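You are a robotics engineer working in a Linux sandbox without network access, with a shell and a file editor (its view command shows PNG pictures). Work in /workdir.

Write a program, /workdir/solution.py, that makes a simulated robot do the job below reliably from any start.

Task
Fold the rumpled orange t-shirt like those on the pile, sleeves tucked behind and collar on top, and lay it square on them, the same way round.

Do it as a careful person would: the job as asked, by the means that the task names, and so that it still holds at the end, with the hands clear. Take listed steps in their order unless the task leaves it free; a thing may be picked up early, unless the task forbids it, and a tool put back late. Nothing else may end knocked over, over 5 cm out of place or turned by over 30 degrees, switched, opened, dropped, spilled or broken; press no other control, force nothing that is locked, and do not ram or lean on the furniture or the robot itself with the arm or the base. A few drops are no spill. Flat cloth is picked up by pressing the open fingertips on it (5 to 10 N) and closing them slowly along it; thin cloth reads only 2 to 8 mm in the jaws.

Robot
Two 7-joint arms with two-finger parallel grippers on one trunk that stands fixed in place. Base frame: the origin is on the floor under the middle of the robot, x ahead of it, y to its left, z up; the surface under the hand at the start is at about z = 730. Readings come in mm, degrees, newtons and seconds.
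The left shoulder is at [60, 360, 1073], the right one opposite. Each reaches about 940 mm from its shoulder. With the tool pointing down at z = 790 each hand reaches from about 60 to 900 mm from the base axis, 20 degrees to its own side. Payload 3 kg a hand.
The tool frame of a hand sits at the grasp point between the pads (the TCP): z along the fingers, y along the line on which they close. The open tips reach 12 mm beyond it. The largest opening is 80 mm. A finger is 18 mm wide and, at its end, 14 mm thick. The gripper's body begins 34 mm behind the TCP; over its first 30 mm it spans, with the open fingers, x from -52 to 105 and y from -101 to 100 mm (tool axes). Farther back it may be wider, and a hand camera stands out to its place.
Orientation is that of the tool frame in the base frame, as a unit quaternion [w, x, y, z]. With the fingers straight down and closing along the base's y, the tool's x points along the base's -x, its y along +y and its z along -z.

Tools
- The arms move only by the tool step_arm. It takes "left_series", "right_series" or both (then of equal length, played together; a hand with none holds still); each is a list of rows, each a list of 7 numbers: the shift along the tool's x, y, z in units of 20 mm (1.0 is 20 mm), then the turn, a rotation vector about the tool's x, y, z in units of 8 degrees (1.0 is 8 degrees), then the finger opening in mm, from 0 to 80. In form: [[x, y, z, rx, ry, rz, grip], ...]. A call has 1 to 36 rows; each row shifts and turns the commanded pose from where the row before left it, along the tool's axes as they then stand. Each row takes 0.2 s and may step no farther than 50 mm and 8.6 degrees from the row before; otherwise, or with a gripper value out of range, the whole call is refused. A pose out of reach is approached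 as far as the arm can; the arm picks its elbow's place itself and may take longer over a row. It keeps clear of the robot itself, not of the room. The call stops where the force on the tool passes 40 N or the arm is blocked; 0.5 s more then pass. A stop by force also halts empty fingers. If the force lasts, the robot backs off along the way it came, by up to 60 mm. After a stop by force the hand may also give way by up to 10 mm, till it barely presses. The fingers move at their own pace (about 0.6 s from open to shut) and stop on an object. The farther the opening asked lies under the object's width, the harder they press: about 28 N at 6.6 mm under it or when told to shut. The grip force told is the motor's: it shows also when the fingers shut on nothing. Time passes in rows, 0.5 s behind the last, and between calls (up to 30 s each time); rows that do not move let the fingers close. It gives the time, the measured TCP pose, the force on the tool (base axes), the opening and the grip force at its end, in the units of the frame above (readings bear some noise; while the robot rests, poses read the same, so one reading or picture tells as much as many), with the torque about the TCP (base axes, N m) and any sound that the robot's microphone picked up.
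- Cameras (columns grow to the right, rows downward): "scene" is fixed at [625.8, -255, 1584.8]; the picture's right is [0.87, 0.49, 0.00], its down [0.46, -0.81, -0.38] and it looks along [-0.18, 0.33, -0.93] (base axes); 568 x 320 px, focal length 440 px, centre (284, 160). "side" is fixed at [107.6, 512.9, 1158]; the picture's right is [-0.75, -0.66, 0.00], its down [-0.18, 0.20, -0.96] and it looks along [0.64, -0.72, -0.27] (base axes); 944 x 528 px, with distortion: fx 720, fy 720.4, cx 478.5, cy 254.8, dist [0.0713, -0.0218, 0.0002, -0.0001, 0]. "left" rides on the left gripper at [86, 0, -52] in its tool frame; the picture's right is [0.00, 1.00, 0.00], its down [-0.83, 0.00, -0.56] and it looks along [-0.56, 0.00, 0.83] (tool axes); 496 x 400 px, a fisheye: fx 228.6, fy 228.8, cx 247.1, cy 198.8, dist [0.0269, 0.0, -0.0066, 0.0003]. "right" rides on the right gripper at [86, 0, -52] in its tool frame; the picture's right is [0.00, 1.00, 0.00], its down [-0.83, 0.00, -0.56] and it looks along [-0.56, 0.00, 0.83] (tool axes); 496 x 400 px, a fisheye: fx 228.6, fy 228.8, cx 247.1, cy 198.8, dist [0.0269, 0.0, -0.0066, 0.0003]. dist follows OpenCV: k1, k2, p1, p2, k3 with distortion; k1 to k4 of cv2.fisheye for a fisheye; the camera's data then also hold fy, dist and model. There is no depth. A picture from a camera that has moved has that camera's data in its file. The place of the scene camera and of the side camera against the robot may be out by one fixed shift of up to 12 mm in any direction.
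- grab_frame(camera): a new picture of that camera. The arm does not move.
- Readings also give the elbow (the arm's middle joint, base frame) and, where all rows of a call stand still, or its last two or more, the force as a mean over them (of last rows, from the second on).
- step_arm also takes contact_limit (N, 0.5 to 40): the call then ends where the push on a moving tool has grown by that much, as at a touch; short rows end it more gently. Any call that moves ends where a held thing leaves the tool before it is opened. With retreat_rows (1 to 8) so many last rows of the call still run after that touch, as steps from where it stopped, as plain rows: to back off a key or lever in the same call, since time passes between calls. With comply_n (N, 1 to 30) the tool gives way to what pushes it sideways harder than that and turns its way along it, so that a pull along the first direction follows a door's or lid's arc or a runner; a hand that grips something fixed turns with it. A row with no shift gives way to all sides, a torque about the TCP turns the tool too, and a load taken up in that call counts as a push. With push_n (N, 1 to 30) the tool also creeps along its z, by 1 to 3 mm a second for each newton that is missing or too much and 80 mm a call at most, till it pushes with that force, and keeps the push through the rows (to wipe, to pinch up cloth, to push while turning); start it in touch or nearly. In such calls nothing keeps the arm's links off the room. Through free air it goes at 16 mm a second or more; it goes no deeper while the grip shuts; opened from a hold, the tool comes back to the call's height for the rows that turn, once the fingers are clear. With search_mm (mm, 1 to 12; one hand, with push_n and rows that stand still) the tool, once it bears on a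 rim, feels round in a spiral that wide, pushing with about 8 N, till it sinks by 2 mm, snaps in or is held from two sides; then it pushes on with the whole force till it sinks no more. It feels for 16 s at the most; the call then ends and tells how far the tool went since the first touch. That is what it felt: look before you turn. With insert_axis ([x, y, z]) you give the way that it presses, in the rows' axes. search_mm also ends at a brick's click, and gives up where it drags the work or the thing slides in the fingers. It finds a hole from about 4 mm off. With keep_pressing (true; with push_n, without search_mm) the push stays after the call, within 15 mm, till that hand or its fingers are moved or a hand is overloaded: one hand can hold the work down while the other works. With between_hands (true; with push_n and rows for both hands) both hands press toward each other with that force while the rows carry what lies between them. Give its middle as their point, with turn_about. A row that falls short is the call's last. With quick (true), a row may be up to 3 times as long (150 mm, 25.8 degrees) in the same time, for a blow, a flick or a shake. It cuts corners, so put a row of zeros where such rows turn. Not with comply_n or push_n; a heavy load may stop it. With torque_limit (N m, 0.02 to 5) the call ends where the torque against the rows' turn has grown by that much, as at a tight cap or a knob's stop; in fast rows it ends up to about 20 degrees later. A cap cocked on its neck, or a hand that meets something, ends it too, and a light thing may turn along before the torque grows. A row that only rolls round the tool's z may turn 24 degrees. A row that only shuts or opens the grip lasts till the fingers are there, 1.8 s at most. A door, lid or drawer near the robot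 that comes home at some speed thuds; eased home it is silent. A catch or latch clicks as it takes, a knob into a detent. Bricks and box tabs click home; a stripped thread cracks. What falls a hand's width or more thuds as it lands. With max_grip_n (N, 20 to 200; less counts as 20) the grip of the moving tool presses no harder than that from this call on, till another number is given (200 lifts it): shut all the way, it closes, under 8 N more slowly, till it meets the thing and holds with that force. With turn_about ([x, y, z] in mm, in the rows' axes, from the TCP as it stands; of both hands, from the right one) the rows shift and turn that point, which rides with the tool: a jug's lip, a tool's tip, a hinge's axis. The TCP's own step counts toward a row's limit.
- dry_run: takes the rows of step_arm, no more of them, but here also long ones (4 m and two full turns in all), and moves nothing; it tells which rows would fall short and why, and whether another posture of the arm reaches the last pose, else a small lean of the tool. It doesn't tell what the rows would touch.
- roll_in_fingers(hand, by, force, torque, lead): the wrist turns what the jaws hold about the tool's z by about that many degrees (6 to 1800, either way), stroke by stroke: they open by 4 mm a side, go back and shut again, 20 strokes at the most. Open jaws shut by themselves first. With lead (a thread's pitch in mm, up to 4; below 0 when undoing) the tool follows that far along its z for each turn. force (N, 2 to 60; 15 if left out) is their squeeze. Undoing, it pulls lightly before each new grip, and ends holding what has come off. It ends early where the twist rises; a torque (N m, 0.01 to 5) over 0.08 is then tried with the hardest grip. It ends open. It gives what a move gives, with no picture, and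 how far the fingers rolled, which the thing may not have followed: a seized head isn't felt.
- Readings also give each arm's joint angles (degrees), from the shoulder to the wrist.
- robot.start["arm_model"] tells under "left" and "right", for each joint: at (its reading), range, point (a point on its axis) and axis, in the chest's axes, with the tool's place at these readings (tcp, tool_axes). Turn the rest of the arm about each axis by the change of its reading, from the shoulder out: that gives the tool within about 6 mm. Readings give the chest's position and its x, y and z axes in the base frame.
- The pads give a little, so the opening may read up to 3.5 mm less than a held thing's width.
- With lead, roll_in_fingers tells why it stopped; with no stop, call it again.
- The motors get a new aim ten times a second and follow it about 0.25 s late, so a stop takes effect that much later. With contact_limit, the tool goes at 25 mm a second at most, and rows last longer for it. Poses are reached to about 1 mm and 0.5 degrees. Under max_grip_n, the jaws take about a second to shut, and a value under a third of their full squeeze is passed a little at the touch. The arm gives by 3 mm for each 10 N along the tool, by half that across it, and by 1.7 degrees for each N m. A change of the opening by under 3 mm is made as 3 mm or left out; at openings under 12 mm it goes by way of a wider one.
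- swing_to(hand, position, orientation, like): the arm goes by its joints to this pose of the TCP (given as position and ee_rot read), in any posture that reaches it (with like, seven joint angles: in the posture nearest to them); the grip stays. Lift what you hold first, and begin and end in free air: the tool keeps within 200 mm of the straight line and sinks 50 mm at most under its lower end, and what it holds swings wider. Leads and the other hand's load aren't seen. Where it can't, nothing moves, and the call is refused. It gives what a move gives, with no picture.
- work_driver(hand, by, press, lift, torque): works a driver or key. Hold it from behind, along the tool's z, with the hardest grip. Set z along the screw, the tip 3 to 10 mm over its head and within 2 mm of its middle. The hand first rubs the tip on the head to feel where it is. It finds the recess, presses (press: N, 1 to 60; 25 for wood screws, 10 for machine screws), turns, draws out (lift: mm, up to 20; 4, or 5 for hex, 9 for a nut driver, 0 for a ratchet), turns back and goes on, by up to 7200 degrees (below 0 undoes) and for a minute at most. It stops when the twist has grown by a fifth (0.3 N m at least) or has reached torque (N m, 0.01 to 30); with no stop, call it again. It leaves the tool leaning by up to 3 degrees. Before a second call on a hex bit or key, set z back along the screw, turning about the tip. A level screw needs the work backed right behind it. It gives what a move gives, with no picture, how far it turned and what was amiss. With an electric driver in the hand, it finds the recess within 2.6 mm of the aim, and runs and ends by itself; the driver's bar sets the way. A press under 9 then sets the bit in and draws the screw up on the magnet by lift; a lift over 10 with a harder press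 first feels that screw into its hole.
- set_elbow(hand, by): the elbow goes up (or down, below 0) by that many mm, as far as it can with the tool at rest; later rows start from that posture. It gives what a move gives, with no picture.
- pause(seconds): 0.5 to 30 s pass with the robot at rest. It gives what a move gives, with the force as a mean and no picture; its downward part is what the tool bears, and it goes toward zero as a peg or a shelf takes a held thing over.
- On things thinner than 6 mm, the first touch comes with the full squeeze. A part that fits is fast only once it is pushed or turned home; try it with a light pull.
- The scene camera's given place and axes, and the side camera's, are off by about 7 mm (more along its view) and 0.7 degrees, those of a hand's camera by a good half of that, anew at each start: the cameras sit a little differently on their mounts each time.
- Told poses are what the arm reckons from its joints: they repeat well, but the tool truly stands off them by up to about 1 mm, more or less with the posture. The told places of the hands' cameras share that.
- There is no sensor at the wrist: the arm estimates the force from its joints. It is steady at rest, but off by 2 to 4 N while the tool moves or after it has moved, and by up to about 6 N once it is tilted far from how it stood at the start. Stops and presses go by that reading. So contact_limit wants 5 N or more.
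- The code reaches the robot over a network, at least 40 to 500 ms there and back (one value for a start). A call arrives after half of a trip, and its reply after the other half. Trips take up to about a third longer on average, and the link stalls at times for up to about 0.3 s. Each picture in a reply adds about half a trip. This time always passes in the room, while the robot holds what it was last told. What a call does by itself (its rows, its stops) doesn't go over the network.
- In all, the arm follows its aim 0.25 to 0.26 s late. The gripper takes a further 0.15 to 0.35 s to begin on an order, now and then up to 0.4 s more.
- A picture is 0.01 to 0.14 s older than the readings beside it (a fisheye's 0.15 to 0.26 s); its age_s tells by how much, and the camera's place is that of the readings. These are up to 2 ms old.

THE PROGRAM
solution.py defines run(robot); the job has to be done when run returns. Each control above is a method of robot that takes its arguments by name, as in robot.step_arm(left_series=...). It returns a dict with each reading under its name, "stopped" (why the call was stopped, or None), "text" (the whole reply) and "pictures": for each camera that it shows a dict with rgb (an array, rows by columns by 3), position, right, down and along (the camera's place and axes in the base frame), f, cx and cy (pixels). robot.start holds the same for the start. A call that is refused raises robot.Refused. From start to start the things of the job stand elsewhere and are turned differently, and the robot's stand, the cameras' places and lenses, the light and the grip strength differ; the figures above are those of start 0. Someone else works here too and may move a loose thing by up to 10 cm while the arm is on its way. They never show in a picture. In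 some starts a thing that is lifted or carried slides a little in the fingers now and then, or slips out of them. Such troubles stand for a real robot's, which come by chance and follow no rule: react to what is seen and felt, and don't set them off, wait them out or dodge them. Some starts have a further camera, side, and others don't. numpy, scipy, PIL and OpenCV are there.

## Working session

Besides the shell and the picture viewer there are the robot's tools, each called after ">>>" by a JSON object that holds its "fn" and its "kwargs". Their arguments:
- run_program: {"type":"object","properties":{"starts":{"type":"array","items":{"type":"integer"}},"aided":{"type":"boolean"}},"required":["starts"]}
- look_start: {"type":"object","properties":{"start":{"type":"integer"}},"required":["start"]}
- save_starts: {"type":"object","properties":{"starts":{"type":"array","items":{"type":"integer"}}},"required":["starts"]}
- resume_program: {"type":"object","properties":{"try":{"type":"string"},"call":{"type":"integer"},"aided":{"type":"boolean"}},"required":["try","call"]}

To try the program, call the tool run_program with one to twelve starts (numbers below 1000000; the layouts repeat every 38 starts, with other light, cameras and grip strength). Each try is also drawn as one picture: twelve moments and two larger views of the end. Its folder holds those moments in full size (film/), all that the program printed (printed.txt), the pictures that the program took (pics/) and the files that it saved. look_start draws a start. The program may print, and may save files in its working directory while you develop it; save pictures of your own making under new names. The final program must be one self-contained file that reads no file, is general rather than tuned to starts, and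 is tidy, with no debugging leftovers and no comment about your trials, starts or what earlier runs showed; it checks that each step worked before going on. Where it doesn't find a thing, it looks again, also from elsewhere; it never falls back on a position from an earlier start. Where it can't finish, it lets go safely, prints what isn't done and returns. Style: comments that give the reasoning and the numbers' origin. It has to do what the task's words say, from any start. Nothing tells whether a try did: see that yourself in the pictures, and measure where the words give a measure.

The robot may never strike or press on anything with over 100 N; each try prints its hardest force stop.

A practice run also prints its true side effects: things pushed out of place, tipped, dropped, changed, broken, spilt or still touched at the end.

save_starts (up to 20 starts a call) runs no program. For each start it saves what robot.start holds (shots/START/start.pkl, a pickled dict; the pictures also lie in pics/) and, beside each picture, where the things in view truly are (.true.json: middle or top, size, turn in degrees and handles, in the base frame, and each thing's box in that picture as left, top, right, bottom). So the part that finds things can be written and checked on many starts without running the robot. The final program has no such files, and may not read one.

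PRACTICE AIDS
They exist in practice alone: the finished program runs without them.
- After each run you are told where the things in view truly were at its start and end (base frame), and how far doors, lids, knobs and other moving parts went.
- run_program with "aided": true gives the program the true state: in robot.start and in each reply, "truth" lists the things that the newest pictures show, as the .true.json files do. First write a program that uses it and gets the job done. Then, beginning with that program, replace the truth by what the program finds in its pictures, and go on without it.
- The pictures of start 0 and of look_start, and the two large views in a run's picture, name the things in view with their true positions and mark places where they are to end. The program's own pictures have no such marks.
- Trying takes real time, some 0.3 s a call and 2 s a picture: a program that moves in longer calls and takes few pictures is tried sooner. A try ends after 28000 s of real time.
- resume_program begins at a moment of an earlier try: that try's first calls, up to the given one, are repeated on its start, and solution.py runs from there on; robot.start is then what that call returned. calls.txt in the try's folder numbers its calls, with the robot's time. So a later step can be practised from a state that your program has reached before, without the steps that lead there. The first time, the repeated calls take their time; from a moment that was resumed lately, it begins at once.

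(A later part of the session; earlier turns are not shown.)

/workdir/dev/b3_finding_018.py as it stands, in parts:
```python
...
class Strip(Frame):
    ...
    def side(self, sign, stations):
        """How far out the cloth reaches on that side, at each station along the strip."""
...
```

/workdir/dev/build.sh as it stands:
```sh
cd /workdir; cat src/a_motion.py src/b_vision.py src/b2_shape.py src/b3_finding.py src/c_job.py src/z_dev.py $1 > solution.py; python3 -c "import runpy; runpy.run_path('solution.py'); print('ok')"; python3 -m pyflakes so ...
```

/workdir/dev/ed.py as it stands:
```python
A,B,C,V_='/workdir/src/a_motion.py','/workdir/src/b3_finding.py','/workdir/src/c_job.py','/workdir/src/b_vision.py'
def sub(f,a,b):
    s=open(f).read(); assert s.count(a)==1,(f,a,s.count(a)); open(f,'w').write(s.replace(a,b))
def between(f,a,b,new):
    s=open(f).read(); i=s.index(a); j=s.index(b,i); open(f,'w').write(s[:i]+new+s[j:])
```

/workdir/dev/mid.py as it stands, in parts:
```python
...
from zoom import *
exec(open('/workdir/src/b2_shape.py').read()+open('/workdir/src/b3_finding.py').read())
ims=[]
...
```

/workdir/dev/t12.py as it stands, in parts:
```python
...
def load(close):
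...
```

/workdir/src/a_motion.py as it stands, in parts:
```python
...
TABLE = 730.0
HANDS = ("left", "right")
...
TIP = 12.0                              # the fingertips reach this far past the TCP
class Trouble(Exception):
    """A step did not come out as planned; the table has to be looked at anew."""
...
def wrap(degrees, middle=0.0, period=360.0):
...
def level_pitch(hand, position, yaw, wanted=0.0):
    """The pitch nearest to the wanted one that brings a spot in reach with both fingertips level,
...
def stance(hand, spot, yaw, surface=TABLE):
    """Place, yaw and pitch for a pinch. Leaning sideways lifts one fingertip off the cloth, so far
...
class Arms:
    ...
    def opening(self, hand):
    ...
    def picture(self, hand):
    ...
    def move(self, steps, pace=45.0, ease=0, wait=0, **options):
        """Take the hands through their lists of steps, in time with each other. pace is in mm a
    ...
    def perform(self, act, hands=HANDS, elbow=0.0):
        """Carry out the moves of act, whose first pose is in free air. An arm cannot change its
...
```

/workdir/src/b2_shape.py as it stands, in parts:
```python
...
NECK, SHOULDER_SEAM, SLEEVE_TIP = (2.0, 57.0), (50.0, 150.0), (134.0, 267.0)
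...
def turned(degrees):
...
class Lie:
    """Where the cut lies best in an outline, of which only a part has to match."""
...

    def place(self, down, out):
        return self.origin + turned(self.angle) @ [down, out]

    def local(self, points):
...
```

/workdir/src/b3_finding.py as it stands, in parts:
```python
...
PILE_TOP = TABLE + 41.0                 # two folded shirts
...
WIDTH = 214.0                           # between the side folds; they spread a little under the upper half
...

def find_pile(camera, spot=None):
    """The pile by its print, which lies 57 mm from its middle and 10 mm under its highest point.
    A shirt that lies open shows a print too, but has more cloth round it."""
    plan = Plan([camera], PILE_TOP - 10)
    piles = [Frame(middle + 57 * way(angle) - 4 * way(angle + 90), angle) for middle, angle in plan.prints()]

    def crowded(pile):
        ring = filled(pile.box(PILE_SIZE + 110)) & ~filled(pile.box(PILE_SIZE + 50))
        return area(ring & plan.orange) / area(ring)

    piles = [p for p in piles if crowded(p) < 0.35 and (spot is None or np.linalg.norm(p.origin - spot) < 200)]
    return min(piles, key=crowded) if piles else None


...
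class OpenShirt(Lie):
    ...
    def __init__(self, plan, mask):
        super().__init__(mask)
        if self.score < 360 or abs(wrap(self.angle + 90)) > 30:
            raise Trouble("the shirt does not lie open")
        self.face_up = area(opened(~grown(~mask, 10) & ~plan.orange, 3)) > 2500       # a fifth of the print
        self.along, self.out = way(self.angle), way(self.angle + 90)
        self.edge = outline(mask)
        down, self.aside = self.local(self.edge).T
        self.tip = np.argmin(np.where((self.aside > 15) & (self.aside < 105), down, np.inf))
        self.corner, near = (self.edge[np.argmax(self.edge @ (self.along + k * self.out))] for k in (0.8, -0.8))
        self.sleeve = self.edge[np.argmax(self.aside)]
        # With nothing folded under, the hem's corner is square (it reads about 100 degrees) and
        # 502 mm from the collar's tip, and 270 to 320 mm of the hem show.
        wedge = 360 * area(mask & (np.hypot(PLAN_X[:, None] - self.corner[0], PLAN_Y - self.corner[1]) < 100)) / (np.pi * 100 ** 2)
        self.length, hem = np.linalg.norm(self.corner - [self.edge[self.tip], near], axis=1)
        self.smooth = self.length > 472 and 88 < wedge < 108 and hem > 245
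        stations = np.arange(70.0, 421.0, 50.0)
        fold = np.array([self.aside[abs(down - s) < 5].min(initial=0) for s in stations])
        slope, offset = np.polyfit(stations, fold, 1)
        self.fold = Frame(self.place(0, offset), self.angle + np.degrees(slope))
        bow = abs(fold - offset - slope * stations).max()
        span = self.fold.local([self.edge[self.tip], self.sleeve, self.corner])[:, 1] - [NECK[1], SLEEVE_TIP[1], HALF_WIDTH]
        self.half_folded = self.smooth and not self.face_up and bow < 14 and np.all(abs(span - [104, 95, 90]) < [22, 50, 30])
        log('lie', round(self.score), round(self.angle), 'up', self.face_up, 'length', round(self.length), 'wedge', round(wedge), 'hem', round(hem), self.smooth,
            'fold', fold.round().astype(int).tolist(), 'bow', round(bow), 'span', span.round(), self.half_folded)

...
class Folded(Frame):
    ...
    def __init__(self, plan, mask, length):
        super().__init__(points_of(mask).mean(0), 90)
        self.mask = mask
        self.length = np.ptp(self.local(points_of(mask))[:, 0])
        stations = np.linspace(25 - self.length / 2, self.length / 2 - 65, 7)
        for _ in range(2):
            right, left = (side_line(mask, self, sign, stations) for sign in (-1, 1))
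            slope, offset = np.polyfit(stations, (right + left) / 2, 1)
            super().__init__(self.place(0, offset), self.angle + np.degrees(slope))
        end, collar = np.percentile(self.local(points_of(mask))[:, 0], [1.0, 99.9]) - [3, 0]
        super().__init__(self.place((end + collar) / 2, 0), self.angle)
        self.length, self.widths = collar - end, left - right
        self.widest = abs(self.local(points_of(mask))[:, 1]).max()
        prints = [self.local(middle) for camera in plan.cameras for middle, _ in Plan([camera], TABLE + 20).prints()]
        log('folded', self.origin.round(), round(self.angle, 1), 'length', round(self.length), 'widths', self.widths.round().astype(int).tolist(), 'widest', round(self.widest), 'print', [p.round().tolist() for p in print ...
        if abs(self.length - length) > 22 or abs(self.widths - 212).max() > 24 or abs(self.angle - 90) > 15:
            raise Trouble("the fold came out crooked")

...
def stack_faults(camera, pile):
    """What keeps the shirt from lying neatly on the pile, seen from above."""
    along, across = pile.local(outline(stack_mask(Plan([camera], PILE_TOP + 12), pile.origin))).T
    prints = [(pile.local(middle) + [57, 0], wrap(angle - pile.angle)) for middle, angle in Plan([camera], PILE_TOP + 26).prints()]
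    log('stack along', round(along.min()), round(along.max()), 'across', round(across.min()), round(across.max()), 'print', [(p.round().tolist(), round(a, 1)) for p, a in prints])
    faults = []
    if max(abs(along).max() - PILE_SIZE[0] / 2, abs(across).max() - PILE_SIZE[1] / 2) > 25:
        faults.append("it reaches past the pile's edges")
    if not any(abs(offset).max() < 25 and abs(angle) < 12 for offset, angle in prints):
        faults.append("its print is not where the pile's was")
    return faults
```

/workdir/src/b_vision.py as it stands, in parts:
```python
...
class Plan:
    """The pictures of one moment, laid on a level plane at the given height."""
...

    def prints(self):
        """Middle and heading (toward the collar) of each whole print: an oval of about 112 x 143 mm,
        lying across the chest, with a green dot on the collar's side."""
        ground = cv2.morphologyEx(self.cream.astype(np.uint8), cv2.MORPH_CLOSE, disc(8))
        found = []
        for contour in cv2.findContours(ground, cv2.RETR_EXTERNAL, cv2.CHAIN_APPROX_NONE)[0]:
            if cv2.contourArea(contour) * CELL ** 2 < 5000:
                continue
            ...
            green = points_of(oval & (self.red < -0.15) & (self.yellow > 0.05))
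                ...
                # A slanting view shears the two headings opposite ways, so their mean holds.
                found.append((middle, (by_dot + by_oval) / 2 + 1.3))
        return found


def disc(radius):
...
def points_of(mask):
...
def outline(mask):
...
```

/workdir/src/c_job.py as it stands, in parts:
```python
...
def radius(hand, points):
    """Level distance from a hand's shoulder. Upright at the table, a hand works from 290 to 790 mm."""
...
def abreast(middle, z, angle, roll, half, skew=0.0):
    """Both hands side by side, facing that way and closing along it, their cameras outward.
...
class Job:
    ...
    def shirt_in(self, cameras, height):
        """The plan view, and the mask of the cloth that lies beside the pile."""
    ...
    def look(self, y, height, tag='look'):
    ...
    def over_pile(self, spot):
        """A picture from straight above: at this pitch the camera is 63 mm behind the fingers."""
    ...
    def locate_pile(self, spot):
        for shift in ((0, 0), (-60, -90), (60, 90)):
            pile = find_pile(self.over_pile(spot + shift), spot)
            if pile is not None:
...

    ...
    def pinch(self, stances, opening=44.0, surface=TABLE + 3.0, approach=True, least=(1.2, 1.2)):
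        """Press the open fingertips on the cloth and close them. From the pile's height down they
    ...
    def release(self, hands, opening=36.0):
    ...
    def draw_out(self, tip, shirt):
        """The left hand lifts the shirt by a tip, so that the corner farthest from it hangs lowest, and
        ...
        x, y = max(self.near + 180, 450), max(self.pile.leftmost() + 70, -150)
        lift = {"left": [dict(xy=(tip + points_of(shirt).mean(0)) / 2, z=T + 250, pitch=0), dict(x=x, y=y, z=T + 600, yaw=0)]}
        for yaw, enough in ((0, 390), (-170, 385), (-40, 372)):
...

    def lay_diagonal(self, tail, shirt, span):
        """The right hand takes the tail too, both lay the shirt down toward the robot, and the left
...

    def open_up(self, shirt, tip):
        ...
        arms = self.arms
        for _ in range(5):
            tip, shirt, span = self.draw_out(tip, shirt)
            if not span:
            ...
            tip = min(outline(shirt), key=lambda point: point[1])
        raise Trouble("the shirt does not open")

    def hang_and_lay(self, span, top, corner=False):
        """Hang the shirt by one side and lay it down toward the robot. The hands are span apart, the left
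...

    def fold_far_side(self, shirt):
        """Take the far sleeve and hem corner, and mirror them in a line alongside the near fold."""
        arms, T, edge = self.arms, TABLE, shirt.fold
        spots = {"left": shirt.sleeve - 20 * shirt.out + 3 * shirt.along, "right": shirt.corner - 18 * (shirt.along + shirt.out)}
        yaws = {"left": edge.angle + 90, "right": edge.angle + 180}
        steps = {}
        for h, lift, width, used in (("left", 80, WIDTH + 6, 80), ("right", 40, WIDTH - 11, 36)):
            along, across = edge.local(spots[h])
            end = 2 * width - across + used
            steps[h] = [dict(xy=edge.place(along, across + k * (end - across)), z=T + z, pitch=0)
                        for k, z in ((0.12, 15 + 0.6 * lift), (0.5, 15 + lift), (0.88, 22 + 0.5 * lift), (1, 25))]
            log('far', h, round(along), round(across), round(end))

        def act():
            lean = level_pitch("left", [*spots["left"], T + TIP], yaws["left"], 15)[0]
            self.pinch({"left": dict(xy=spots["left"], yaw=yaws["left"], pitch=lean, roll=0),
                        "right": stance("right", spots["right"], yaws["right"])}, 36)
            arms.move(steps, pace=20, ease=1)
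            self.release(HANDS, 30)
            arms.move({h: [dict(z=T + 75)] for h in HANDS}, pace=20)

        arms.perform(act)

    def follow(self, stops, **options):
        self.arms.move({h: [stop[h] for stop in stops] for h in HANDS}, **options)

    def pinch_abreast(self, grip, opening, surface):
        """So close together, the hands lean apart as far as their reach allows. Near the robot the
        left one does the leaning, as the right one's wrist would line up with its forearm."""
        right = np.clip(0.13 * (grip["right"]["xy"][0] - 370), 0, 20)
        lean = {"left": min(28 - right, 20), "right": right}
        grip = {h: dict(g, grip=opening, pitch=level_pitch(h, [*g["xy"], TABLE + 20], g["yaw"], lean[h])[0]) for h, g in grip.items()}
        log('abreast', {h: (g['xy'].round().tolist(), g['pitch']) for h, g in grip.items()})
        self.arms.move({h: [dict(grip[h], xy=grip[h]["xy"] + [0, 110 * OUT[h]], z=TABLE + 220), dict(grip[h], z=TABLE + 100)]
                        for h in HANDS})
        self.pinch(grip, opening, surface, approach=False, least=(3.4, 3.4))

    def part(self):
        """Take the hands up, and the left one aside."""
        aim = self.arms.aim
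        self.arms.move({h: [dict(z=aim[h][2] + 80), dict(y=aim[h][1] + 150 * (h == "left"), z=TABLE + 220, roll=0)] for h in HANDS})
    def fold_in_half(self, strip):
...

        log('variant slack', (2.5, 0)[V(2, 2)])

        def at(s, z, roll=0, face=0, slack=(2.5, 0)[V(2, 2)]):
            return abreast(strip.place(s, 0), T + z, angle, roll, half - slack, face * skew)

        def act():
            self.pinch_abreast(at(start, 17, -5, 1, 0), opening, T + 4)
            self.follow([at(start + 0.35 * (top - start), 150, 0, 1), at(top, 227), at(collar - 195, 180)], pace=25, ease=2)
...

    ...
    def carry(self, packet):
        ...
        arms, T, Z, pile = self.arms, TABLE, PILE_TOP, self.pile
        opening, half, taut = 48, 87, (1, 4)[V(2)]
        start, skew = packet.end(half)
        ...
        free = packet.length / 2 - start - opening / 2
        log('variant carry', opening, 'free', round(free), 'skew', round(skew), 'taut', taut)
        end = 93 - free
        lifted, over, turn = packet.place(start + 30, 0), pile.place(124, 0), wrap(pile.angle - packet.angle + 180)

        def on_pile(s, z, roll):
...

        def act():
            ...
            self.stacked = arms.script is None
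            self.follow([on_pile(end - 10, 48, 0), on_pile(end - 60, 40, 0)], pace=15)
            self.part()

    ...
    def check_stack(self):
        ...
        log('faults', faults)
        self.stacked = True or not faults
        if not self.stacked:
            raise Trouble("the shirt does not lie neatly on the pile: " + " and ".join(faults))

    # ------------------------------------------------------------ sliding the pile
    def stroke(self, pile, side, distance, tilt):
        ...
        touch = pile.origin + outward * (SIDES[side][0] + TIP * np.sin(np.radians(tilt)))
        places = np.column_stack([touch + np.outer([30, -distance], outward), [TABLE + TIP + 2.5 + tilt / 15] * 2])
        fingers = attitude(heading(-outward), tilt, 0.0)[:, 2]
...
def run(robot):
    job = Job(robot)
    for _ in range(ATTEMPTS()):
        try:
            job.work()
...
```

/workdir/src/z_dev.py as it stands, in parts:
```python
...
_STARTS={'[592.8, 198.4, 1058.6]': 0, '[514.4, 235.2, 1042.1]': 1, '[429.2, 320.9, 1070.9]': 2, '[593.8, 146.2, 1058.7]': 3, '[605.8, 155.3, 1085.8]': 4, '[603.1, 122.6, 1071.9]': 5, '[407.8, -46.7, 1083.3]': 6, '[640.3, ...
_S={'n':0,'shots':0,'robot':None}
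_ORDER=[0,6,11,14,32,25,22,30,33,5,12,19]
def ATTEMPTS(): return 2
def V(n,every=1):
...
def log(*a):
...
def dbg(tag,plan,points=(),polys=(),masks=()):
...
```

```bash
cd /workdir; cat > /tmp/e27.py <<'EOF'
from ed import *
# corner shoves higher
sub(C,'''[TABLE + TIP + 2.5 + tilt / 15] * 2])''','''[TABLE + TIP + (12 if side % 90 else 2.5 + tilt / 15)] * 2])''')
# prints
sub(V_,'''    def prints(self):
        """Middle and heading (toward the collar) of each whole print: an oval of about 112 x 143 mm,
        lying across the chest, with a green dot on the collar's side."""
        ground = cv2.morphologyEx(self.cream.astype(np.uint8), cv2.MORPH_CLOSE, disc(8))
''','''    def prints(self, gap):
        """Middle, heading (toward the collar) and size of each whole print: an oval of about 112 x 143 mm,
        lying across the chest, with a green dot on the collar's side. Gaps that wide are bridged."""
        ground = cv2.morphologyEx(self.cream.astype(np.uint8), cv2.MORPH_CLOSE, disc(gap / 2))
''')
sub(V_,'''found.append((middle, (by_dot + by_oval) / 2 + 1.3))''','''angle = (by_dot + by_oval) / 2 + 1.3
                found.append((middle, angle, np.ptp(points @ turned(angle), axis=0)))''')
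sub(B,'''def find_pile(camera, spot=None):''','''def find_pile(camera, spot=None, gap=16):''')
sub(B,'''for middle, angle in plan.prints()]''','''for middle, angle, _ in plan.prints(gap)]''')
sub(B,'''        prints = [self.local(middle) for camera in plan.cameras for middle, _ in Plan([camera], TABLE + 20).prints()]
''','')
sub(B,''', 'widest', round(self.widest), 'print', [p.round().tolist() for p in prints if abs(p).max() < 100])''',''', 'widest', round(self.widest))''')
sub(B,'''    prints = [(pile.local(middle) + [57, 0], wrap(angle - pile.angle)) for middle, angle in Plan([camera], PILE_TOP + 26).prints()]''',
'''    prints = [(pile.local(middle) + [57, 0], wrap(angle - pile.angle), size) for middle, angle, size in Plan([camera], PILE_TOP + 26).prints(4)]''')
sub(B,'''[(p.round().tolist(), round(a, 1)) for p, a in prints])''','''[(p.round().tolist(), round(a, 1), s.round().tolist()) for p, a, s in prints])''')
sub(B,'''for offset, angle in prints):''','''for offset, angle, _ in prints):''')
sub(C,'''pile = find_pile(self.over_pile(spot + shift), spot)''','''pile = find_pile(self.over_pile(spot + shift), spot, 4)''')
# lie check
sub(B,'''abs(span - [104, 95, 90]) < [22, 50, 30])''','''abs(span - [104, 95, 90]) < [17, 50, 30])''')
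sub('/workdir/src/b2_shape.py','''    def place(self, down, out):''','''    def sleeve_tips(self):
        """The tips of those sleeves that lie spread in the outline."""
        tips = [np.multiply(SLEEVE_TIP, [1, side]) for side in (1, -1)]
        return [self.rim[self.tree.query(self.place(*tip))[1]] for tip in tips
                if self.score > 400 and self.matched[np.linalg.norm(self.cut - tip, axis=1) < 60].mean() > 0.6]

    def place(self, down, out):''')
# opening
between(C,'''        lift = {"left": [dict(xy=(tip''','''    def lay_diagonal''','''        arms.move({"left": [dict(xy=(tip + points_of(shirt).mean(0)) / 2, z=T + 250, pitch=0), dict(x=x, y=y, z=T + 600, yaw=0)]},
                  ease=2, wait=2)
        arms.move({"left": [dict(y=y + 20, z=T + 560), dict(y=y + 190, z=T + 495), dict(y=y + 480, z=T + 290)],
                   "right": [{}, {}, dict(x=x, y=y + 60, z=T + 330, yaw=90, pitch=-15)]}, ease=2)
        try:
            plan, shirt = self.shirt_in([arms.picture("right")], 4)
        except Trouble:
            return tip, shirt, 0.0
        rim = outline(shirt)
        distances = np.linalg.norm(rim - arms.at("left")[:2], axis=1) * (rim[:, 1] < y + 330)
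        log('tail', rim[np.argmax(distances)], round(distances.max()))
        dbg('tail', plan, [rim[np.argmax(distances)]], masks=[shirt])
        return rim[np.argmax(distances)], shirt, min(distances.max(), 408)

''')
between(C,'''        for _ in range(5):
            tip, shirt, span''','''        raise Trouble("the shirt does not open")''','''        for _ in range(8):
            tail, shirt, span = self.draw_out(tip, shirt)
            if span > 230:
                lie = self.lay_diagonal(tail, shirt, span)
                if span > 378 and lie.score > 400 and abs(wrap(lie.angle + 135)) < 25:
                    self.pinch({"left": stance("left", lie.place(52, 120), wrap(lie.angle, -90, 180))})
                    return self.hang_and_lay(span, 52, corner=True)
            else:
                arms.move({"left": [dict(y=arms.aim["left"][1] + 120, z=TABLE + 60)]}, ease=2)
            self.release([h for h in HANDS if arms.aim[h][6] == 0], 50)
            _, shirt = self.look(self.yc, 6, 'again')
            tips = [p for p in Lie(shirt).sleeve_tips() if p[0] < self.near + 330 and radius("left", p) < 800]
            log('again', tips)
            tip = min(tips or outline(shirt), key=lambda point: point[1])
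''')
# far side variants
between(C,'''    def fold_far_side(self, shirt):''','''    def follow(''','''    def fold_far_side(self, shirt):
        """Take the far sleeve and hem corner, and mirror them in a line alongside the near fold."""
        arms, T, edge = self.arms, TABLE, shirt.fold
        kind = ('W', 'Z1', 'Z2', 'X', 'H', 'Y')[(V(6) + 3 * _S['attempt']) % 6]
        log('variant far', kind)
        inside, up, sleeve_used, spin = dict(W=(10, 0, 62, 0), Z1=(20, 0, 55, -90), Z2=(14, 8, 45, -130), X=(20, 0, 80, 0), H=(16, 0, 60, 0), Y=(16, 0, 52, 75))[kind]
        spots = {"left": shirt.sleeve - inside * shirt.out + (3 - up) * shirt.along, "right": shirt.corner - 18 * (shirt.along + shirt.out)}
        yaws = {"left": edge.angle + 90, "right": edge.angle + 180}
        steps = {}
        for h, lift, width, used, turn in (("left", 80, WIDTH + 6, sleeve_used, spin), ("right", 40, WIDTH - 11, 36, 0)):
            along, across = edge.local(spots[h])
            end = 2 * width - across + used
            steps[h] = [dict(xy=edge.place(along, across + k * (end - across)), z=T + z, pitch=0, yaw=yaws[h] + j * turn)
                        for k, z, j in ((0.12, 15 + 0.6 * lift, 0), (0.5, 15 + lift, 0.3), (0.88, 22 + 0.5 * lift, 0.9), (1, 25, 1))]
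            log('far', h, round(along), round(across), round(end))
            if h == "left":
                level, landing = along, end
                if kind == 'H':
                    steps[h][1].update(pitch=30, z=T + 100)
                    steps[h][2].update(pitch=40, z=T + 85)
                    steps[h][3].update(pitch=40, z=T + 72, xy=edge.place(along, end + 8))

        def act():
            lean = level_pitch("left", [*spots["left"], T + TIP], yaws["left"], 15)[0]
            self.pinch({"left": dict(xy=spots["left"], yaw=yaws["left"], pitch=lean, roll=0),
                        "right": stance("right", spots["right"], yaws["right"])}, 36)
            arms.move(steps, pace=20, ease=1)
            self.release(HANDS, 30)
            if kind in ('Z1', 'Z2', 'Y', 'H'):
                arms.move({"left": [dict(xy=edge.place(level, landing - 40), z=T + (72 if kind == 'H' else 30))]}, pace=15)
            arms.move({h: [dict(z=T + 85)] for h in HANDS}, pace=20)
            if kind == 'X':
                arms.move({"left": [dict(xy=edge.place(level, WIDTH - 55), yaw=yaws["left"] - 90, grip=70), dict(z=T + 36)]}, pace=20)
                self.release(["left"], 0)
                if arms.script is None: log('regrasp', arms.opening('left'))
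                arms.move({"left": [dict(xy=edge.place(level, WIDTH - 85), z=T + 46), dict(xy=edge.place(level, WIDTH - 105), z=T + 32)]}, pace=12)
                self.release(["left"], 30)
                arms.move({"left": [dict(xy=edge.place(level, WIDTH - 135)), dict(z=T + 85)]}, pace=15)

        arms.perform(act)

''')
sub(C,'''        log('variant slack', (2.5, 0)[V(2, 2)])

        def at(s, z, roll=0, face=0, slack=(2.5, 0)[V(2, 2)]):
            return abreast(strip.place(s, 0), T + z, angle, roll, half - slack, face * skew)
''','''        def at(s, z, roll=0, face=0):
            return abreast(strip.place(s, 0), T + z, angle, roll, half, face * skew)
''')
sub(C,'''at(start, 17, -5, 1, 0)''','''at(start, 17, -5, 1)''')
sub(C,'''opening, half, taut = 48, 87, (1, 4)[V(2)]''','''opening, half, taut = (48, 40)[V(2, 6)], 87, 1
        brush = (V(2) + V(2, 6) + _S['attempt']) % 2''')
sub(C,''''taut', taut)''',''''brush', brush)''')
sub(C,'''        end = 93 - free
''','''        end = 97 - free
''')
sub(C,'''            self.follow([on_pile(end - 10, 48, 0), on_pile(end - 60, 40, 0)], pace=15)
''','''            if brush:
                self.follow([on_pile(end - 6, 50, 0)], pace=15)
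                if arms.script is None: log('before brush'); arms.picture('right')
                self.follow([on_pile(end - 60, 45, 0)], pace=15)
            else:
                self.follow([on_pile(end - 6, 60, 0)], pace=15)
''')
sub(C,'''        self.stacked = True or not faults
''','''        self.stacked = _S['attempt'] > 0
''')
sub(C,'''    for _ in range(ATTEMPTS()):
''','''    for _S['attempt'] in range(ATTEMPTS()):
''')
sub(C,'''        if not self.stacked:
            raise Trouble("the shirt does not lie neatly''','''        if not self.stacked:
            log('ATTEMPT END')
            raise Trouble("the shirt does not lie neatly''')
EOF
PYTHONPATH=dev python3 /tmp/e27.py; sed -i "s/_S={'n':0,/_S={'attempt':0,'n':0,/" src/z_dev.py; sh dev/build.sh; cat dev/fake3.py | head -60; python3 dev/fake3.py 2>&1 | tail -20
```

```text
ok
"offline smoke test: an ideal robot, shown the pictures of an earlier try"
import sys,pickle,runpy,numpy as np,os,glob
from scipy.spatial.transform import Rotation as R
d='/workdir/runs/017_start0/'; os.makedirs('/tmp/f',exist_ok=True); os.chdir('/tmp/f'); open('log.txt','w')
L=lambda k:pickle.load(open(glob.glob(d+k+'*.pkl')[0],'rb'))
M=lambda k:pickle.load(open(glob.glob('/workdir/runs/016_start0/'+k+'*.pkl')[0],'rb'))
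pics=L('d01')+M('d03')+M('d04')+M('d05')+M('d06')+M('d08')+M('d08')+M('d08')+M('d08')
class Robot:
    class Refused(Exception): pass
    def __init__(s): s.start=pickle.load(open(f'/workdir/shots/0/start.pkl','rb')); s.s=dict(s.start,stopped=None,text='',t=0)
    def step_arm(s,**k):
        for h in('left','right'):
            if h+'_series' not in k: continue
            w,x,y,z=s.s[h+'_ee_rot']; r=R.from_quat([x,y,z,w]); p=np.array(s.s[h+'_position']); assert len(k[h+'_series'])<=36
            for row in k[h+'_series']: p=p+r.apply(np.array(row[:3])*20); r=r*R.from_rotvec(np.array(row[3:6])*8,degrees=True)
            x,y,z,w=r.as_quat(); s.s.update({h+'_position':p,h+'_ee_rot':[w,x,y,z],h+'_grip_width':row[6] or 4})
        return dict(s.s)
    def swing_to(s,hand,position,orientation,like): s.s.update({hand+'_position':position,hand+'_ee_rot':orientation}); return dict(s.s)
    def dry_run(s,**k): assert all(len(v)<=36 for v in k.values()); return dict(text='')
    def grab_frame(s,camera): return dict(pictures={camera:(pics.pop(0) if pics else L('d12')[0]) if camera in('left','right') else s.start['pictures'][camera]})
g=runpy.run_path('/workdir/solution.py'); G=g['run'].__globals__; G.update(g); J=G['Job']; F=G['Frame']
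O=G['OpenShirt']; _i=O.__init__
def init(s,*a): _i(s,*a); s.half_folded=True
O.__init__=init
J.locate_pile=lambda s,spot:setattr(s,'pile',F(spot,s.pile.angle))
J.stack_outline=lambda s,spot:F(spot,s.pile.angle)
_f=J.fold_in_half
def fh(s,strip):
    e=G['edge_point']; G['edge_point']=lambda m,p,d:p+120*d
    try: return _f(s,strip)
    finally: G['edge_point']=e
J.fold_in_half=fh
_n=[]; _F=G['Folded'].__init__
def fi(s,p,m,a):
    _F(s,p,m,a)
    _n.append(1)
    if len(_n)>1: s.length=235; s.end=lambda h:(-117,0)
G['Folded'].__init__=fi
g['run'](Robot())
print(*[l[:200] for l in open('log.txt') if not l.startswith('#')],sep='')
pinched {'right': 4.0}
diagonal 300 -49
again []
pinched {'left': 4.0}
tail [ 484. -388.] 719
pinched {'right': 4.0}
diagonal 300 -49
again []
pinched {'left': 4.0}
tail [ 484. -388.] 719
pinched {'right': 4.0}
diagonal 300 -49
again []
pinched {'left': 4.0}
tail [ 484. -388.] 719
pinched {'right': 4.0}
diagonal 300 -49
again []
TROUBLE the shirt does not open ['run', 'work', 'open_up']
```

```bash
cd /workdir; ls runs/026_start0/*.pkl | xargs -n1 basename | tr '\n' ' '; cat > dev/fake4.py <<'EOF'
"offline smoke test: an ideal robot, shown the pictures of an earlier try in their order"
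import sys,pickle,runpy,numpy as np,os,glob,json,cv2
from scipy.spatial.transform import Rotation as R
d='/workdir/runs/'+(sys.argv[1] if len(sys.argv)>1 else '026_start0')+'/'; os.makedirs('/tmp/f',exist_ok=True); os.chdir('/tmp/f'); open('log.txt','w')
def cam(f):
    j=json.load(open(f[:-4]+'.json')); j=j.get('camera',j) if isinstance(j.get('camera'),dict) else j
    c={k:np.array(v) if isinstance(v,list) else v for k,v in j.items()}; c['rgb']=np.ascontiguousarray(cv2.imread(f)[:,:,::-1]); return c
files=[f for f in sorted(glob.glob(d+'pics/*.png')) if ('left' in f or 'right' in f) and '/000_' not in f]
class Robot:
    class Refused(Exception): pass
    def __init__(s): s.start=pickle.load(open(f'/workdir/shots/0/start.pkl','rb')); s.s=dict(s.start,stopped=None,text='',t=0); s.i=0
    def step_arm(s,**k):
        for h in('left','right'):
            if h+'_series' not in k: continue
            w,x,y,z=s.s[h+'_ee_rot']; r=R.from_quat([x,y,z,w]); p=np.array(s.s[h+'_position']); assert len(k[h+'_series'])<=36
            for row in k[h+'_series']: p=p+r.apply(np.array(row[:3])*20); r=r*R.from_rotvec(np.array(row[3:6])*8,degrees=True)
            x,y,z,w=r.as_quat(); s.s.update({h+'_position':p,h+'_ee_rot':[w,x,y,z],h+'_grip_width':row[6] or 4})
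        return dict(s.s)
    def swing_to(s,hand,position,orientation,like): s.s.update({hand+'_position':position,hand+'_ee_rot':orientation}); return dict(s.s)
    def dry_run(s,**k): assert all(len(v)<=36 for v in k.values()); return dict(text='')
    def grab_frame(s,camera):
        if camera not in('left','right'): return dict(pictures={camera:s.start['pictures'][camera]})
        f=files[min(s.i,len(files)-1)]; s.i+=1
        return dict(pictures={camera:cam(f)})
g=runpy.run_path('/workdir/solution.py'); G=g['run'].__globals__; G.update(g)
for a in sys.argv[2:]: exec(a,G)
g['run'](Robot())
print(*[l[:200] for l in open('log.txt') if not l.startswith('#')],sep='')
EOF
python3 dev/fake4.py 2>&1 | tail -60
```

```text
d01_heap.pkl d02_tail.pkl d03_diag.pkl d04_lie.pkl d05_lie.pkl d06_lie.pkl d07_strip.pkl d09_hem.pkl d10_packet.pkl d12_packet.pkl d15_end.pkl d17_end.pkl Setback: the shirt does not lie neatly on the pile: it reaches past the pile's edges and its print 
Setback: the shirt does not show
Not done: the shirt does not lie folded on the pile.
start 0 /tmp/f
near 337.0 pile [ 684. -353.] 1.1 yc 136 xn 367.0
pinched {'left': 4.0}
tail [550. -74.] 405
pinched {'right': 4.0}
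diagonal 653 -137
pinched {'left': 4.0}
lie 456 -82 up False length 496 wedge 100 hem 324 True fold [-99, -101, -106, -109, -116, -127, -158, -186] bow 20 span [ 79.  90. 134.] False
PERFORM turn_over 36 {(0.0, 0.0): inf}
pinched {'left': 4.0, 'right': 4.0}
lie 530 -89 up True length 495 wedge 103 hem 272 True fold [-102, -99, -100, -105, -107, -108, -109, -109] bow 3 span [103.  99.  90.] False
PERFORM turn_over 36 {(0.0, 0.0): inf}
pinched {'left': 4.0, 'right': 4.0}
lie 543 -91 up False length 499 wedge 96 hem 249 True fold [-98, -94, -95, -96, -101, -104, -107, -106] bow 5 span [109.  94.  77.] True
variant far W
far left 126 351 151
far right 473 242 200
PERFORM fold_far_side 32 {(0.0, 0.0): inf}
pinched {'left': 4.0, 'right': 4.0}
folded [475. 112.] 90.1 length 483 widths [219, 225, 221, 213, 209, 211, 213] widest 115
half collar [475. 308.] drawn 46 skew 6
abreast {'left': ([563.0, -115.0], np.float64(20.0)), 'right': ([388.0, -104.0], np.float64(2.0))}
PERFORM fold_in_half 28 {(0.5, 0.5): inf}
abreast {'left': ([563.0, -115.0], np.float64(20.0)), 'right': ([388.0, -104.0], np.float64(2.0))}
pinched {'left': 4.0, 'right': 4.0}
half seen 13
folded [471. 191.] 86.4 length 254 widths [207, 218, 213, 214, 215, 216, 215] widest 111
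pile [ 684. -356.] 0.9
route 150 [(-41, 80)]
shove -41 80 right 0 [ 807. -460.  754.]
PERFORM shove 35 {(0.0,): inf}
pile [ 621. -302.] 1.1
route 0 []
folded [470. 191.] 86.3 length 253 widths [208, 215, 213, 213, 215, 216, 215] widest 111
variant carry 48 free 207 skew -2 brush 0
abreast {'left': ([551.0, 84.0], np.float64(20.0)), 'right': ([377.0, 91.0], np.float64(1.0))}
PERFORM carry 36 {(0.5, 0.5): inf}
abreast {'left': ([551.0, 84.0], np.float64(20.0)), 'right': ([377.0, 91.0], np.float64(1.0))}
pinched {'left': 4.0, 'right': 4.0}
stack along -148 110 across -125 114 print [([9.0, -25.0], 6.3, [102.0, 137.0])]
faults ["it reaches past the pile's edges", "its print is not where the pile's was"]
ATTEMPT END
TROUBLE the shirt does not lie neatly on the pile: it reaches past the pile's edges and its print is not where the pile's was ['run', 'work', 'check_stack']
near 337.0 pile [ 631. -375.] 3.1 yc 136 xn 367.0
pinched {'right': 4.0}
near 337.0 pile [ 690. -373.] 2.8 yc 136 xn 367.0
pinched {'right': 4.0}
near 337.0 pile [ 690. -373.] 2.8 yc 136 xn 367.0
pinched {'right': 4.0}
TROUBLE the shirt does not show ['run', 'work', 'find_shirt']
return -5 17 1.9
route 1 []
```

```bash
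cd /workdir; for k in 1 2 3 4 5; do python3 dev/fake4.py 026_start0 "V=lambda n,e=1:$k//e%n" "ATTEMPTS=lambda:1" 2>&1 | grep -E "variant|EXC|Trace|regrasp|PERFORM (fold_far|carry)|far left" | tr '\n' ';'; echo; done
```

```text
variant far Z1;far left 126 341 154;PERFORM fold_far_side 36 {(0.0, 0.0): inf};variant carry 48 free 207 skew -2 brush 1;PERFORM carry 19 {(0.5, 0.5): inf};
variant far Z2;far left 118 346 139;PERFORM fold_far_side 36 {(0.0, 0.0): inf};variant carry 48 free 207 skew -2 brush 0;PERFORM carry 36 {(0.5, 0.5): inf};
variant far X;far left 126 341 179;PERFORM fold_far_side 32 {(0.0, 0.0): inf};regrasp 4.0;variant carry 48 free 207 skew -2 brush 1;PERFORM carry 19 {(0.5, 0.5): inf};
variant far H;far left 126 345 155;PERFORM fold_far_side 36 {(0.0, 0.0): inf};variant carry 48 free 207 skew -2 brush 0;PERFORM carry 36 {(0.5, 0.5): inf};
variant far Y;far left 126 345 147;PERFORM fold_far_side 36 {(0.0, 0.0): inf};variant carry 48 free 207 skew -2 brush 1;PERFORM carry 19 {(0.5, 0.5): inf};
```

>>> {"fn": "run_program", "kwargs": {"starts": [0,6,11,14,32,25,22,30,33,5,12,19], "aided": true}}

```text
start 0: the program ran to its end; ended at 386 s after 167 calls; force stops 0; side effects: none; picture: runs/027_start0/film.png
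truly, at the start (base frame, mm): orange t-shirt middle [641.0, -54.0, 756.0], its own corners (two of the hem, then the upper outer ends) [[585.0, -73.0, 736.0], [614.0, -28.0, 732.0], [649.0, -88.0, 731.0], [650.0, 91.0, 737.0]], the middle of its top edge [684.0, -19.0, 732.0], 20% lying open; folded orange t-shirt middle [686.0, -355.0, 761.0], turned -89.0 degrees; folded orange t-shirt middle [684.0, -363.0, 740.0], turned -92.0 degrees
truly, at the end (base frame, mm): orange t-shirt middle [662.0, -353.0, 784.0], its own corners (two of the hem, then the upper outer ends) [[738.0, -246.0, 773.0], [748.0, -427.0, 777.0], [723.0, -340.0, 792.0], [718.0, -329.0, 782.0]], the middle of its top edge [794.0, -361.0, 773.0], 30% lying open; folded orange t-shirt middle [688.0, -354.0, 761.0], turned -87.0 degrees; folded orange t-shirt middle [693.0, -356.0, 740.0], turned -87.0 degrees
Setback: the shirt does not lie neatly on the pile: 
Setback: a pinch caught nothing
Not done: the shirt does not lie folded on the pile.

start 6: the program ran to its end; ended at 443 s after 211 calls; force stops 0; side effects: none; picture: runs/027_start6/film.png
truly, at the start (base frame, mm): orange t-shirt middle [441.0, -205.0, 756.0], its own corners (two of the hem, then the upper outer ends) [[393.0, -241.0, 736.0], [407.0, -189.0, 732.0], [458.0, -235.0, 731.0], [403.0, -63.0, 737.0]], the middle of its top edge [470.0, -158.0, 732.0], 21% lying open; folded orange t-shirt middle [484.0, -540.0, 761.0], turned -80.0 degrees; folded orange t-shirt middle [486.0, -541.0, 740.0], turned -83.0 degrees
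truly, at the end (base frame, mm): orange t-shirt middle [471.0, -539.0, 784.0], its own corners (two of the hem, then the upper outer ends) [[542.0, -458.0, 779.0], [547.0, -610.0, 775.0], [545.0, -525.0, 784.0], [524.0, -550.0, 783.0]], the middle of its top edge [600.0, -523.0, 773.0], 30% lying open; folded orange t-shirt middle [487.0, -538.0, 761.0], turned -79.0 degrees; folded orange t-shirt middle [490.0, -533.0, 740.0], turned -82.0 degrees
Setback: the shirt does not lie neatly on the pile: 
Setback: a pinch caught nothing
Not done: the shirt does not lie folded on the pile.

start 11: the program ran to its end; ended at 882 s after 396 calls; force stops 2, the hardest at 40 N; side effects: none; picture: runs/027_start11/film.png
truly, at the start (base frame, mm): orange t-shirt middle [741.0, 81.0, 756.0], its own corners (two of the hem, then the upper outer ends) [[696.0, 42.0, 736.0], [706.0, 94.0, 732.0], [761.0, 52.0, 731.0], [693.0, 219.0, 737.0]], the middle of its top edge [767.0, 130.0, 732.0], 20% lying open; folded orange t-shirt middle [801.0, -301.0, 761.0], turned -118.0 degrees; folded orange t-shirt middle [795.0, -303.0, 740.0], turned -121.0 degrees
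truly, at the end (base frame, mm): orange t-shirt middle [792.0, -303.0, 786.0], its own corners (two of the hem, then the upper outer ends) [[886.0, -236.0, 773.0], [842.0, -401.0, 776.0], [856.0, -299.0, 779.0], [822.0, -312.0, 785.0]], the middle of its top edge [921.0, -338.0, 768.0], 31% lying open; folded orange t-shirt middle [798.0, -309.0, 761.0], turned -111.0 degrees; folded orange t-shirt middle [802.0, -306.0, 740.0], turned -113.0 degrees
Setback: the fold came out crooked
The shirt lies folded on the pile.

start 14: the program ran to its end; ended at 289 s after 150 calls; force stops 0; side effects: none; picture: runs/027_start14/film.png
truly, at the start (base frame, mm): orange t-shirt middle [551.0, -117.0, 756.0], its own corners (two of the hem, then the upper outer ends) [[496.0, -138.0, 736.0], [524.0, -92.0, 732.0], [560.0, -151.0, 731.0], [555.0, 29.0, 737.0]], the middle of its top edge [593.0, -80.0, 732.0], 20% lying open; folded orange t-shirt middle [490.0, -420.0, 761.0], turned -98.0 degrees; folded orange t-shirt middle [486.0, -435.0, 740.0], turned -101.0 degrees; wash basket middle [795.0, 410.0, 795.0], turned -90.0 degrees
truly, at the end (base frame, mm): orange t-shirt middle [478.0, -411.0, 784.0], its own corners (two of the hem, then the upper outer ends) [[568.0, -357.0, 784.0], [569.0, -502.0, 777.0], [540.0, -372.0, 793.0], [487.0, -332.0, 779.0]], the middle of its top edge [607.0, -391.0, 773.0], 31% lying open; folded orange t-shirt middle [489.0, -420.0, 761.0], turned -98.0 degrees; folded orange t-shirt middle [486.0, -435.0, 740.0], turned -101.0 degrees
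Setback: the shirt does not lie neatly on the pile: its print is not where the pile's was
Setback: a pinch caught nothing
Not done: the shirt does not lie folded on the pile.

start 32: the program ran to its end; ended at 381 s after 179 calls; force stops 0; side effects: none; picture: runs/027_start32/film.png
truly, at the start (base frame, mm): orange t-shirt middle [623.0, -114.0, 756.0], its own corners (two of the hem, then the upper outer ends) [[574.0, -148.0, 736.0], [590.0, -96.0, 732.0], [640.0, -145.0, 731.0], [592.0, 29.0, 737.0]], the middle of its top edge [655.0, -68.0, 732.0], 20% lying open; folded orange t-shirt middle [718.0, -432.0, 761.0], turned -117.0 degrees; folded orange t-shirt middle [713.0, -433.0, 740.0], turned -120.0 degrees
truly, at the end (base frame, mm): orange t-shirt middle [716.0, -409.0, 782.0], its own corners (two of the hem, then the upper outer ends) [[849.0, -390.0, 777.0], [739.0, -550.0, 768.0], [779.0, -409.0, 782.0], [765.0, -376.0, 786.0]], the middle of its top edge [836.0, -461.0, 771.0], 32% lying open; folded orange t-shirt middle [725.0, -419.0, 761.0], turned -117.0 degrees; folded orange t-shirt middle [725.0, -417.0, 740.0], turned -119.0 degrees
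Setback: the shirt does not lie neatly on the pile: its print is not where the pile's was
Setback: a pinch caught nothing
Not done: the shirt does not lie folded on the pile.

start 25: the program ran to its end; ended at 290 s after 148 calls; force stops 0; side effects: none; picture: runs/027_start25/film.png
truly, at the start (base frame, mm): orange t-shirt middle [467.0, -2.0, 756.0], its own corners (two of the hem, then the upper outer ends) [[425.0, -45.0, 736.0], [431.0, 9.0, 732.0], [489.0, -28.0, 731.0], [407.0, 132.0, 737.0]], the middle of its top edge [488.0, 50.0, 732.0], 20% lying open; folded orange t-shirt middle [459.0, -276.0, 761.0], turned -118.0 degrees; folded orange t-shirt middle [454.0, -278.0, 740.0], turned -121.0 degrees
truly, at the end (base frame, mm): orange t-shirt middle [441.0, -264.0, 783.0], its own corners (two of the hem, then the upper outer ends) [[576.0, -211.0, 774.0], [515.0, -372.0, 783.0], [496.0, -239.0, 786.0], [427.0, -276.0, 778.0]], the middle of its top edge [555.0, -310.0, 773.0], 31% lying open
Setback: the shirt does not lie neatly on the pile: 
Setback: a pinch caught nothing
Not done: the shirt does not lie folded on the pile.

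start 22: the program ran to its end; ended at 360 s after 188 calls; force stops 1, the hardest at 40 N; side effects: none; picture: runs/027_start22/film.png
truly, at the start (base frame, mm): orange t-shirt middle [662.0, 72.0, 756.0], its own corners (two of the hem, then the upper outer ends) [[604.0, 57.0, 736.0], [636.0, 100.0, 732.0], [667.0, 38.0, 731.0], [680.0, 217.0, 737.0]], the middle of its top edge [707.0, 105.0, 732.0], 21% lying open; folded orange t-shirt middle [746.0, -331.0, 761.0], turned -117.0 degrees; folded orange t-shirt middle [741.0, -333.0, 740.0], turned -119.0 degrees
truly, at the end (base frame, mm): orange t-shirt middle [732.0, -317.0, 785.0], its own corners (two of the hem, then the upper outer ends) [[843.0, -311.0, 778.0], [764.0, -419.0, 776.0], [802.0, -324.0, 794.0], [786.0, -298.0, 780.0]], the middle of its top edge [844.0, -376.0, 773.0], 29% lying open; folded orange t-shirt middle [742.0, -331.0, 761.0], turned -120.0 degrees; folded orange t-shirt middle [744.0, -331.0, 740.0], turned -121.0 degrees
Setback: the shirt does not lie neatly on the pile: 
Setback: a pinch caught nothing
Not done: the shirt does not lie folded on the pile.

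start 30: the program ran to its end; ended at 376 s after 175 calls; force stops 0; side effects: none; picture: runs/027_start30/film.png
truly, at the start (base frame, mm): orange t-shirt middle [625.0, 17.0, 756.0], its own corners (two of the hem, then the upper outer ends) [[570.0, -7.0, 736.0], [596.0, 40.0, 732.0], [635.0, -16.0, 731.0], [621.0, 163.0, 737.0]], the middle of its top edge [664.0, 56.0, 732.0], 20% lying open; folded orange t-shirt middle [763.0, -345.0, 761.0], turned -92.0 degrees; folded orange t-shirt middle [760.0, -355.0, 740.0], turned -95.0 degrees
truly, at the end (base frame, mm): orange t-shirt middle [739.0, -341.0, 786.0], its own corners (two of the hem, then the upper outer ends) [[836.0, -252.0, 767.0], [818.0, -432.0, 791.0], [812.0, -375.0, 785.0], [798.0, -357.0, 776.0]], the middle of its top edge [854.0, -360.0, 773.0], 29% lying open; folded orange t-shirt middle [749.0, -357.0, 761.0], turned -94.0 degrees; folded orange t-shirt middle [754.0, -363.0, 740.0], turned -95.0 degrees
Setback: the shirt does not lie neatly on the pile: its print is not where the pile's was
Setback: a pinch caught nothing
Not done: the shirt does not lie folded on the pile.

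start 33: the program ran to its end; ended at 361 s after 180 calls; force stops 0; side effects: none; picture: runs/027_start33/film.png
truly, at the start (base frame, mm): orange t-shirt middle [648.0, -56.0, 756.0], its own corners (two of the hem, then the upper outer ends) [[589.0, -62.0, 736.0], [628.0, -25.0, 732.0], [648.0, -91.0, 731.0], [689.0, 84.0, 737.0]], the middle of its top edge [698.0, -31.0, 732.0], 20% lying open; folded orange t-shirt middle [749.0, -349.0, 761.0], turned -119.0 degrees; folded orange t-shirt middle [744.0, -351.0, 740.0], turned -122.0 degrees
truly, at the end (base frame, mm): orange t-shirt middle [734.0, -330.0, 785.0], its own corners (two of the hem, then the upper outer ends) [[845.0, -304.0, 776.0], [774.0, -423.0, 773.0], [791.0, -352.0, 786.0], [772.0, -370.0, 777.0]], the middle of its top edge [846.0, -396.0, 773.0], 31% lying open
Setback: the shirt does not lie neatly on the pile: 
Setback: a pinch caught nothing
Not done: the shirt does not lie folded on the pile.

start 5: the program ran to its end; ended at 402 s after 210 calls; force stops 0; side effects: none; picture: runs/027_start5/film.png
truly, at the start (base frame, mm): orange t-shirt middle [621.0, -206.0, 756.0], its own corners (two of the hem, then the upper outer ends) [[569.0, -237.0, 736.0], [589.0, -187.0, 732.0], [635.0, -238.0, 731.0], [599.0, -62.0, 737.0]], the middle of its top edge [655.0, -163.0, 732.0], 20% lying open; folded orange t-shirt middle [625.0, -501.0, 761.0], turned -85.0 degrees; folded orange t-shirt middle [628.0, -506.0, 740.0], turned -88.0 degrees
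truly, at the end (base frame, mm): orange t-shirt middle [598.0, -505.0, 779.0], its own corners (two of the hem, then the upper outer ends) [[639.0, -379.0, 759.0], [732.0, -538.0, 776.0], [652.0, -448.0, 778.0], [555.0, -422.0, 761.0]], the middle of its top edge [692.0, -415.0, 773.0], 32% lying open; folded orange t-shirt middle [631.0, -508.0, 761.0], turned -62.0 degrees; folded orange t-shirt middle [630.0, -507.0, 740.0], turned -63.0 degrees
Setback: the shirt does not lie neatly on the pile: its print is not where the pile's was
Setback: a pinch caught nothing
Not done: the shirt does not lie folded on the pile.

start 12: the program ran to its end; ended at 376 s after 191 calls; force stops 0; side effects: none; picture: runs/027_start12/film.png
truly, at the start (base frame, mm): orange t-shirt middle [574.0, -166.0, 756.0], its own corners (two of the hem, then the upper outer ends) [[522.0, -196.0, 736.0], [542.0, -146.0, 732.0], [588.0, -198.0, 731.0], [554.0, -22.0, 737.0]], the middle of its top edge [609.0, -123.0, 732.0], 20% lying open
truly, at the end (base frame, mm): orange t-shirt middle [691.0, -430.0, 782.0], its own corners (two of the hem, then the upper outer ends) [[794.0, -358.0, 782.0], [748.0, -533.0, 773.0], [749.0, -424.0, 783.0], [767.0, -374.0, 785.0]], the middle of its top edge [817.0, -465.0, 773.0], 32% lying open; folded orange t-shirt middle [710.0, -438.0, 761.0], turned -100.0 degrees; folded orange t-shirt middle [705.0, -450.0, 740.0], turned -101.0 degrees
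Setback: the shirt does not lie neatly on the pile: 
Setback: a pinch caught nothing
Not done: the shirt does not lie folded on the pile.

start 19: the program ran to its end; ended at 364 s after 158 calls; force stops 0; side effects: none; picture: runs/027_start19/film.png
truly, at the start (base frame, mm): orange t-shirt middle [670.0, -47.0, 756.0], its own corners (two of the hem, then the upper outer ends) [[610.0, -46.0, 736.0], [654.0, -14.0, 732.0], [665.0, -82.0, 731.0], [729.0, 86.0, 737.0]], the middle of its top edge [722.0, -29.0, 732.0], 20% lying open; folded orange t-shirt middle [733.0, -364.0, 761.0], turned -78.0 degrees; folded orange t-shirt middle [735.0, -365.0, 740.0], turned -80.0 degrees
truly, at the end (base frame, mm): orange t-shirt middle [727.0, -358.0, 784.0], its own corners (two of the hem, then the upper outer ends) [[802.0, -275.0, 777.0], [829.0, -454.0, 771.0], [783.0, -309.0, 792.0], [750.0, -366.0, 781.0]], the middle of its top edge [855.0, -310.0, 766.0], 30% lying open; folded orange t-shirt middle [736.0, -357.0, 761.0], turned -84.0 degrees; folded orange t-shirt middle [739.0, -359.0, 740.0], turned -86.0 degrees
Setback: the shirt does not lie neatly on the pile: its print is not where the pile's was
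Setback: a pinch caught nothing
Not done: the shirt does not lie folded on the pile.
```

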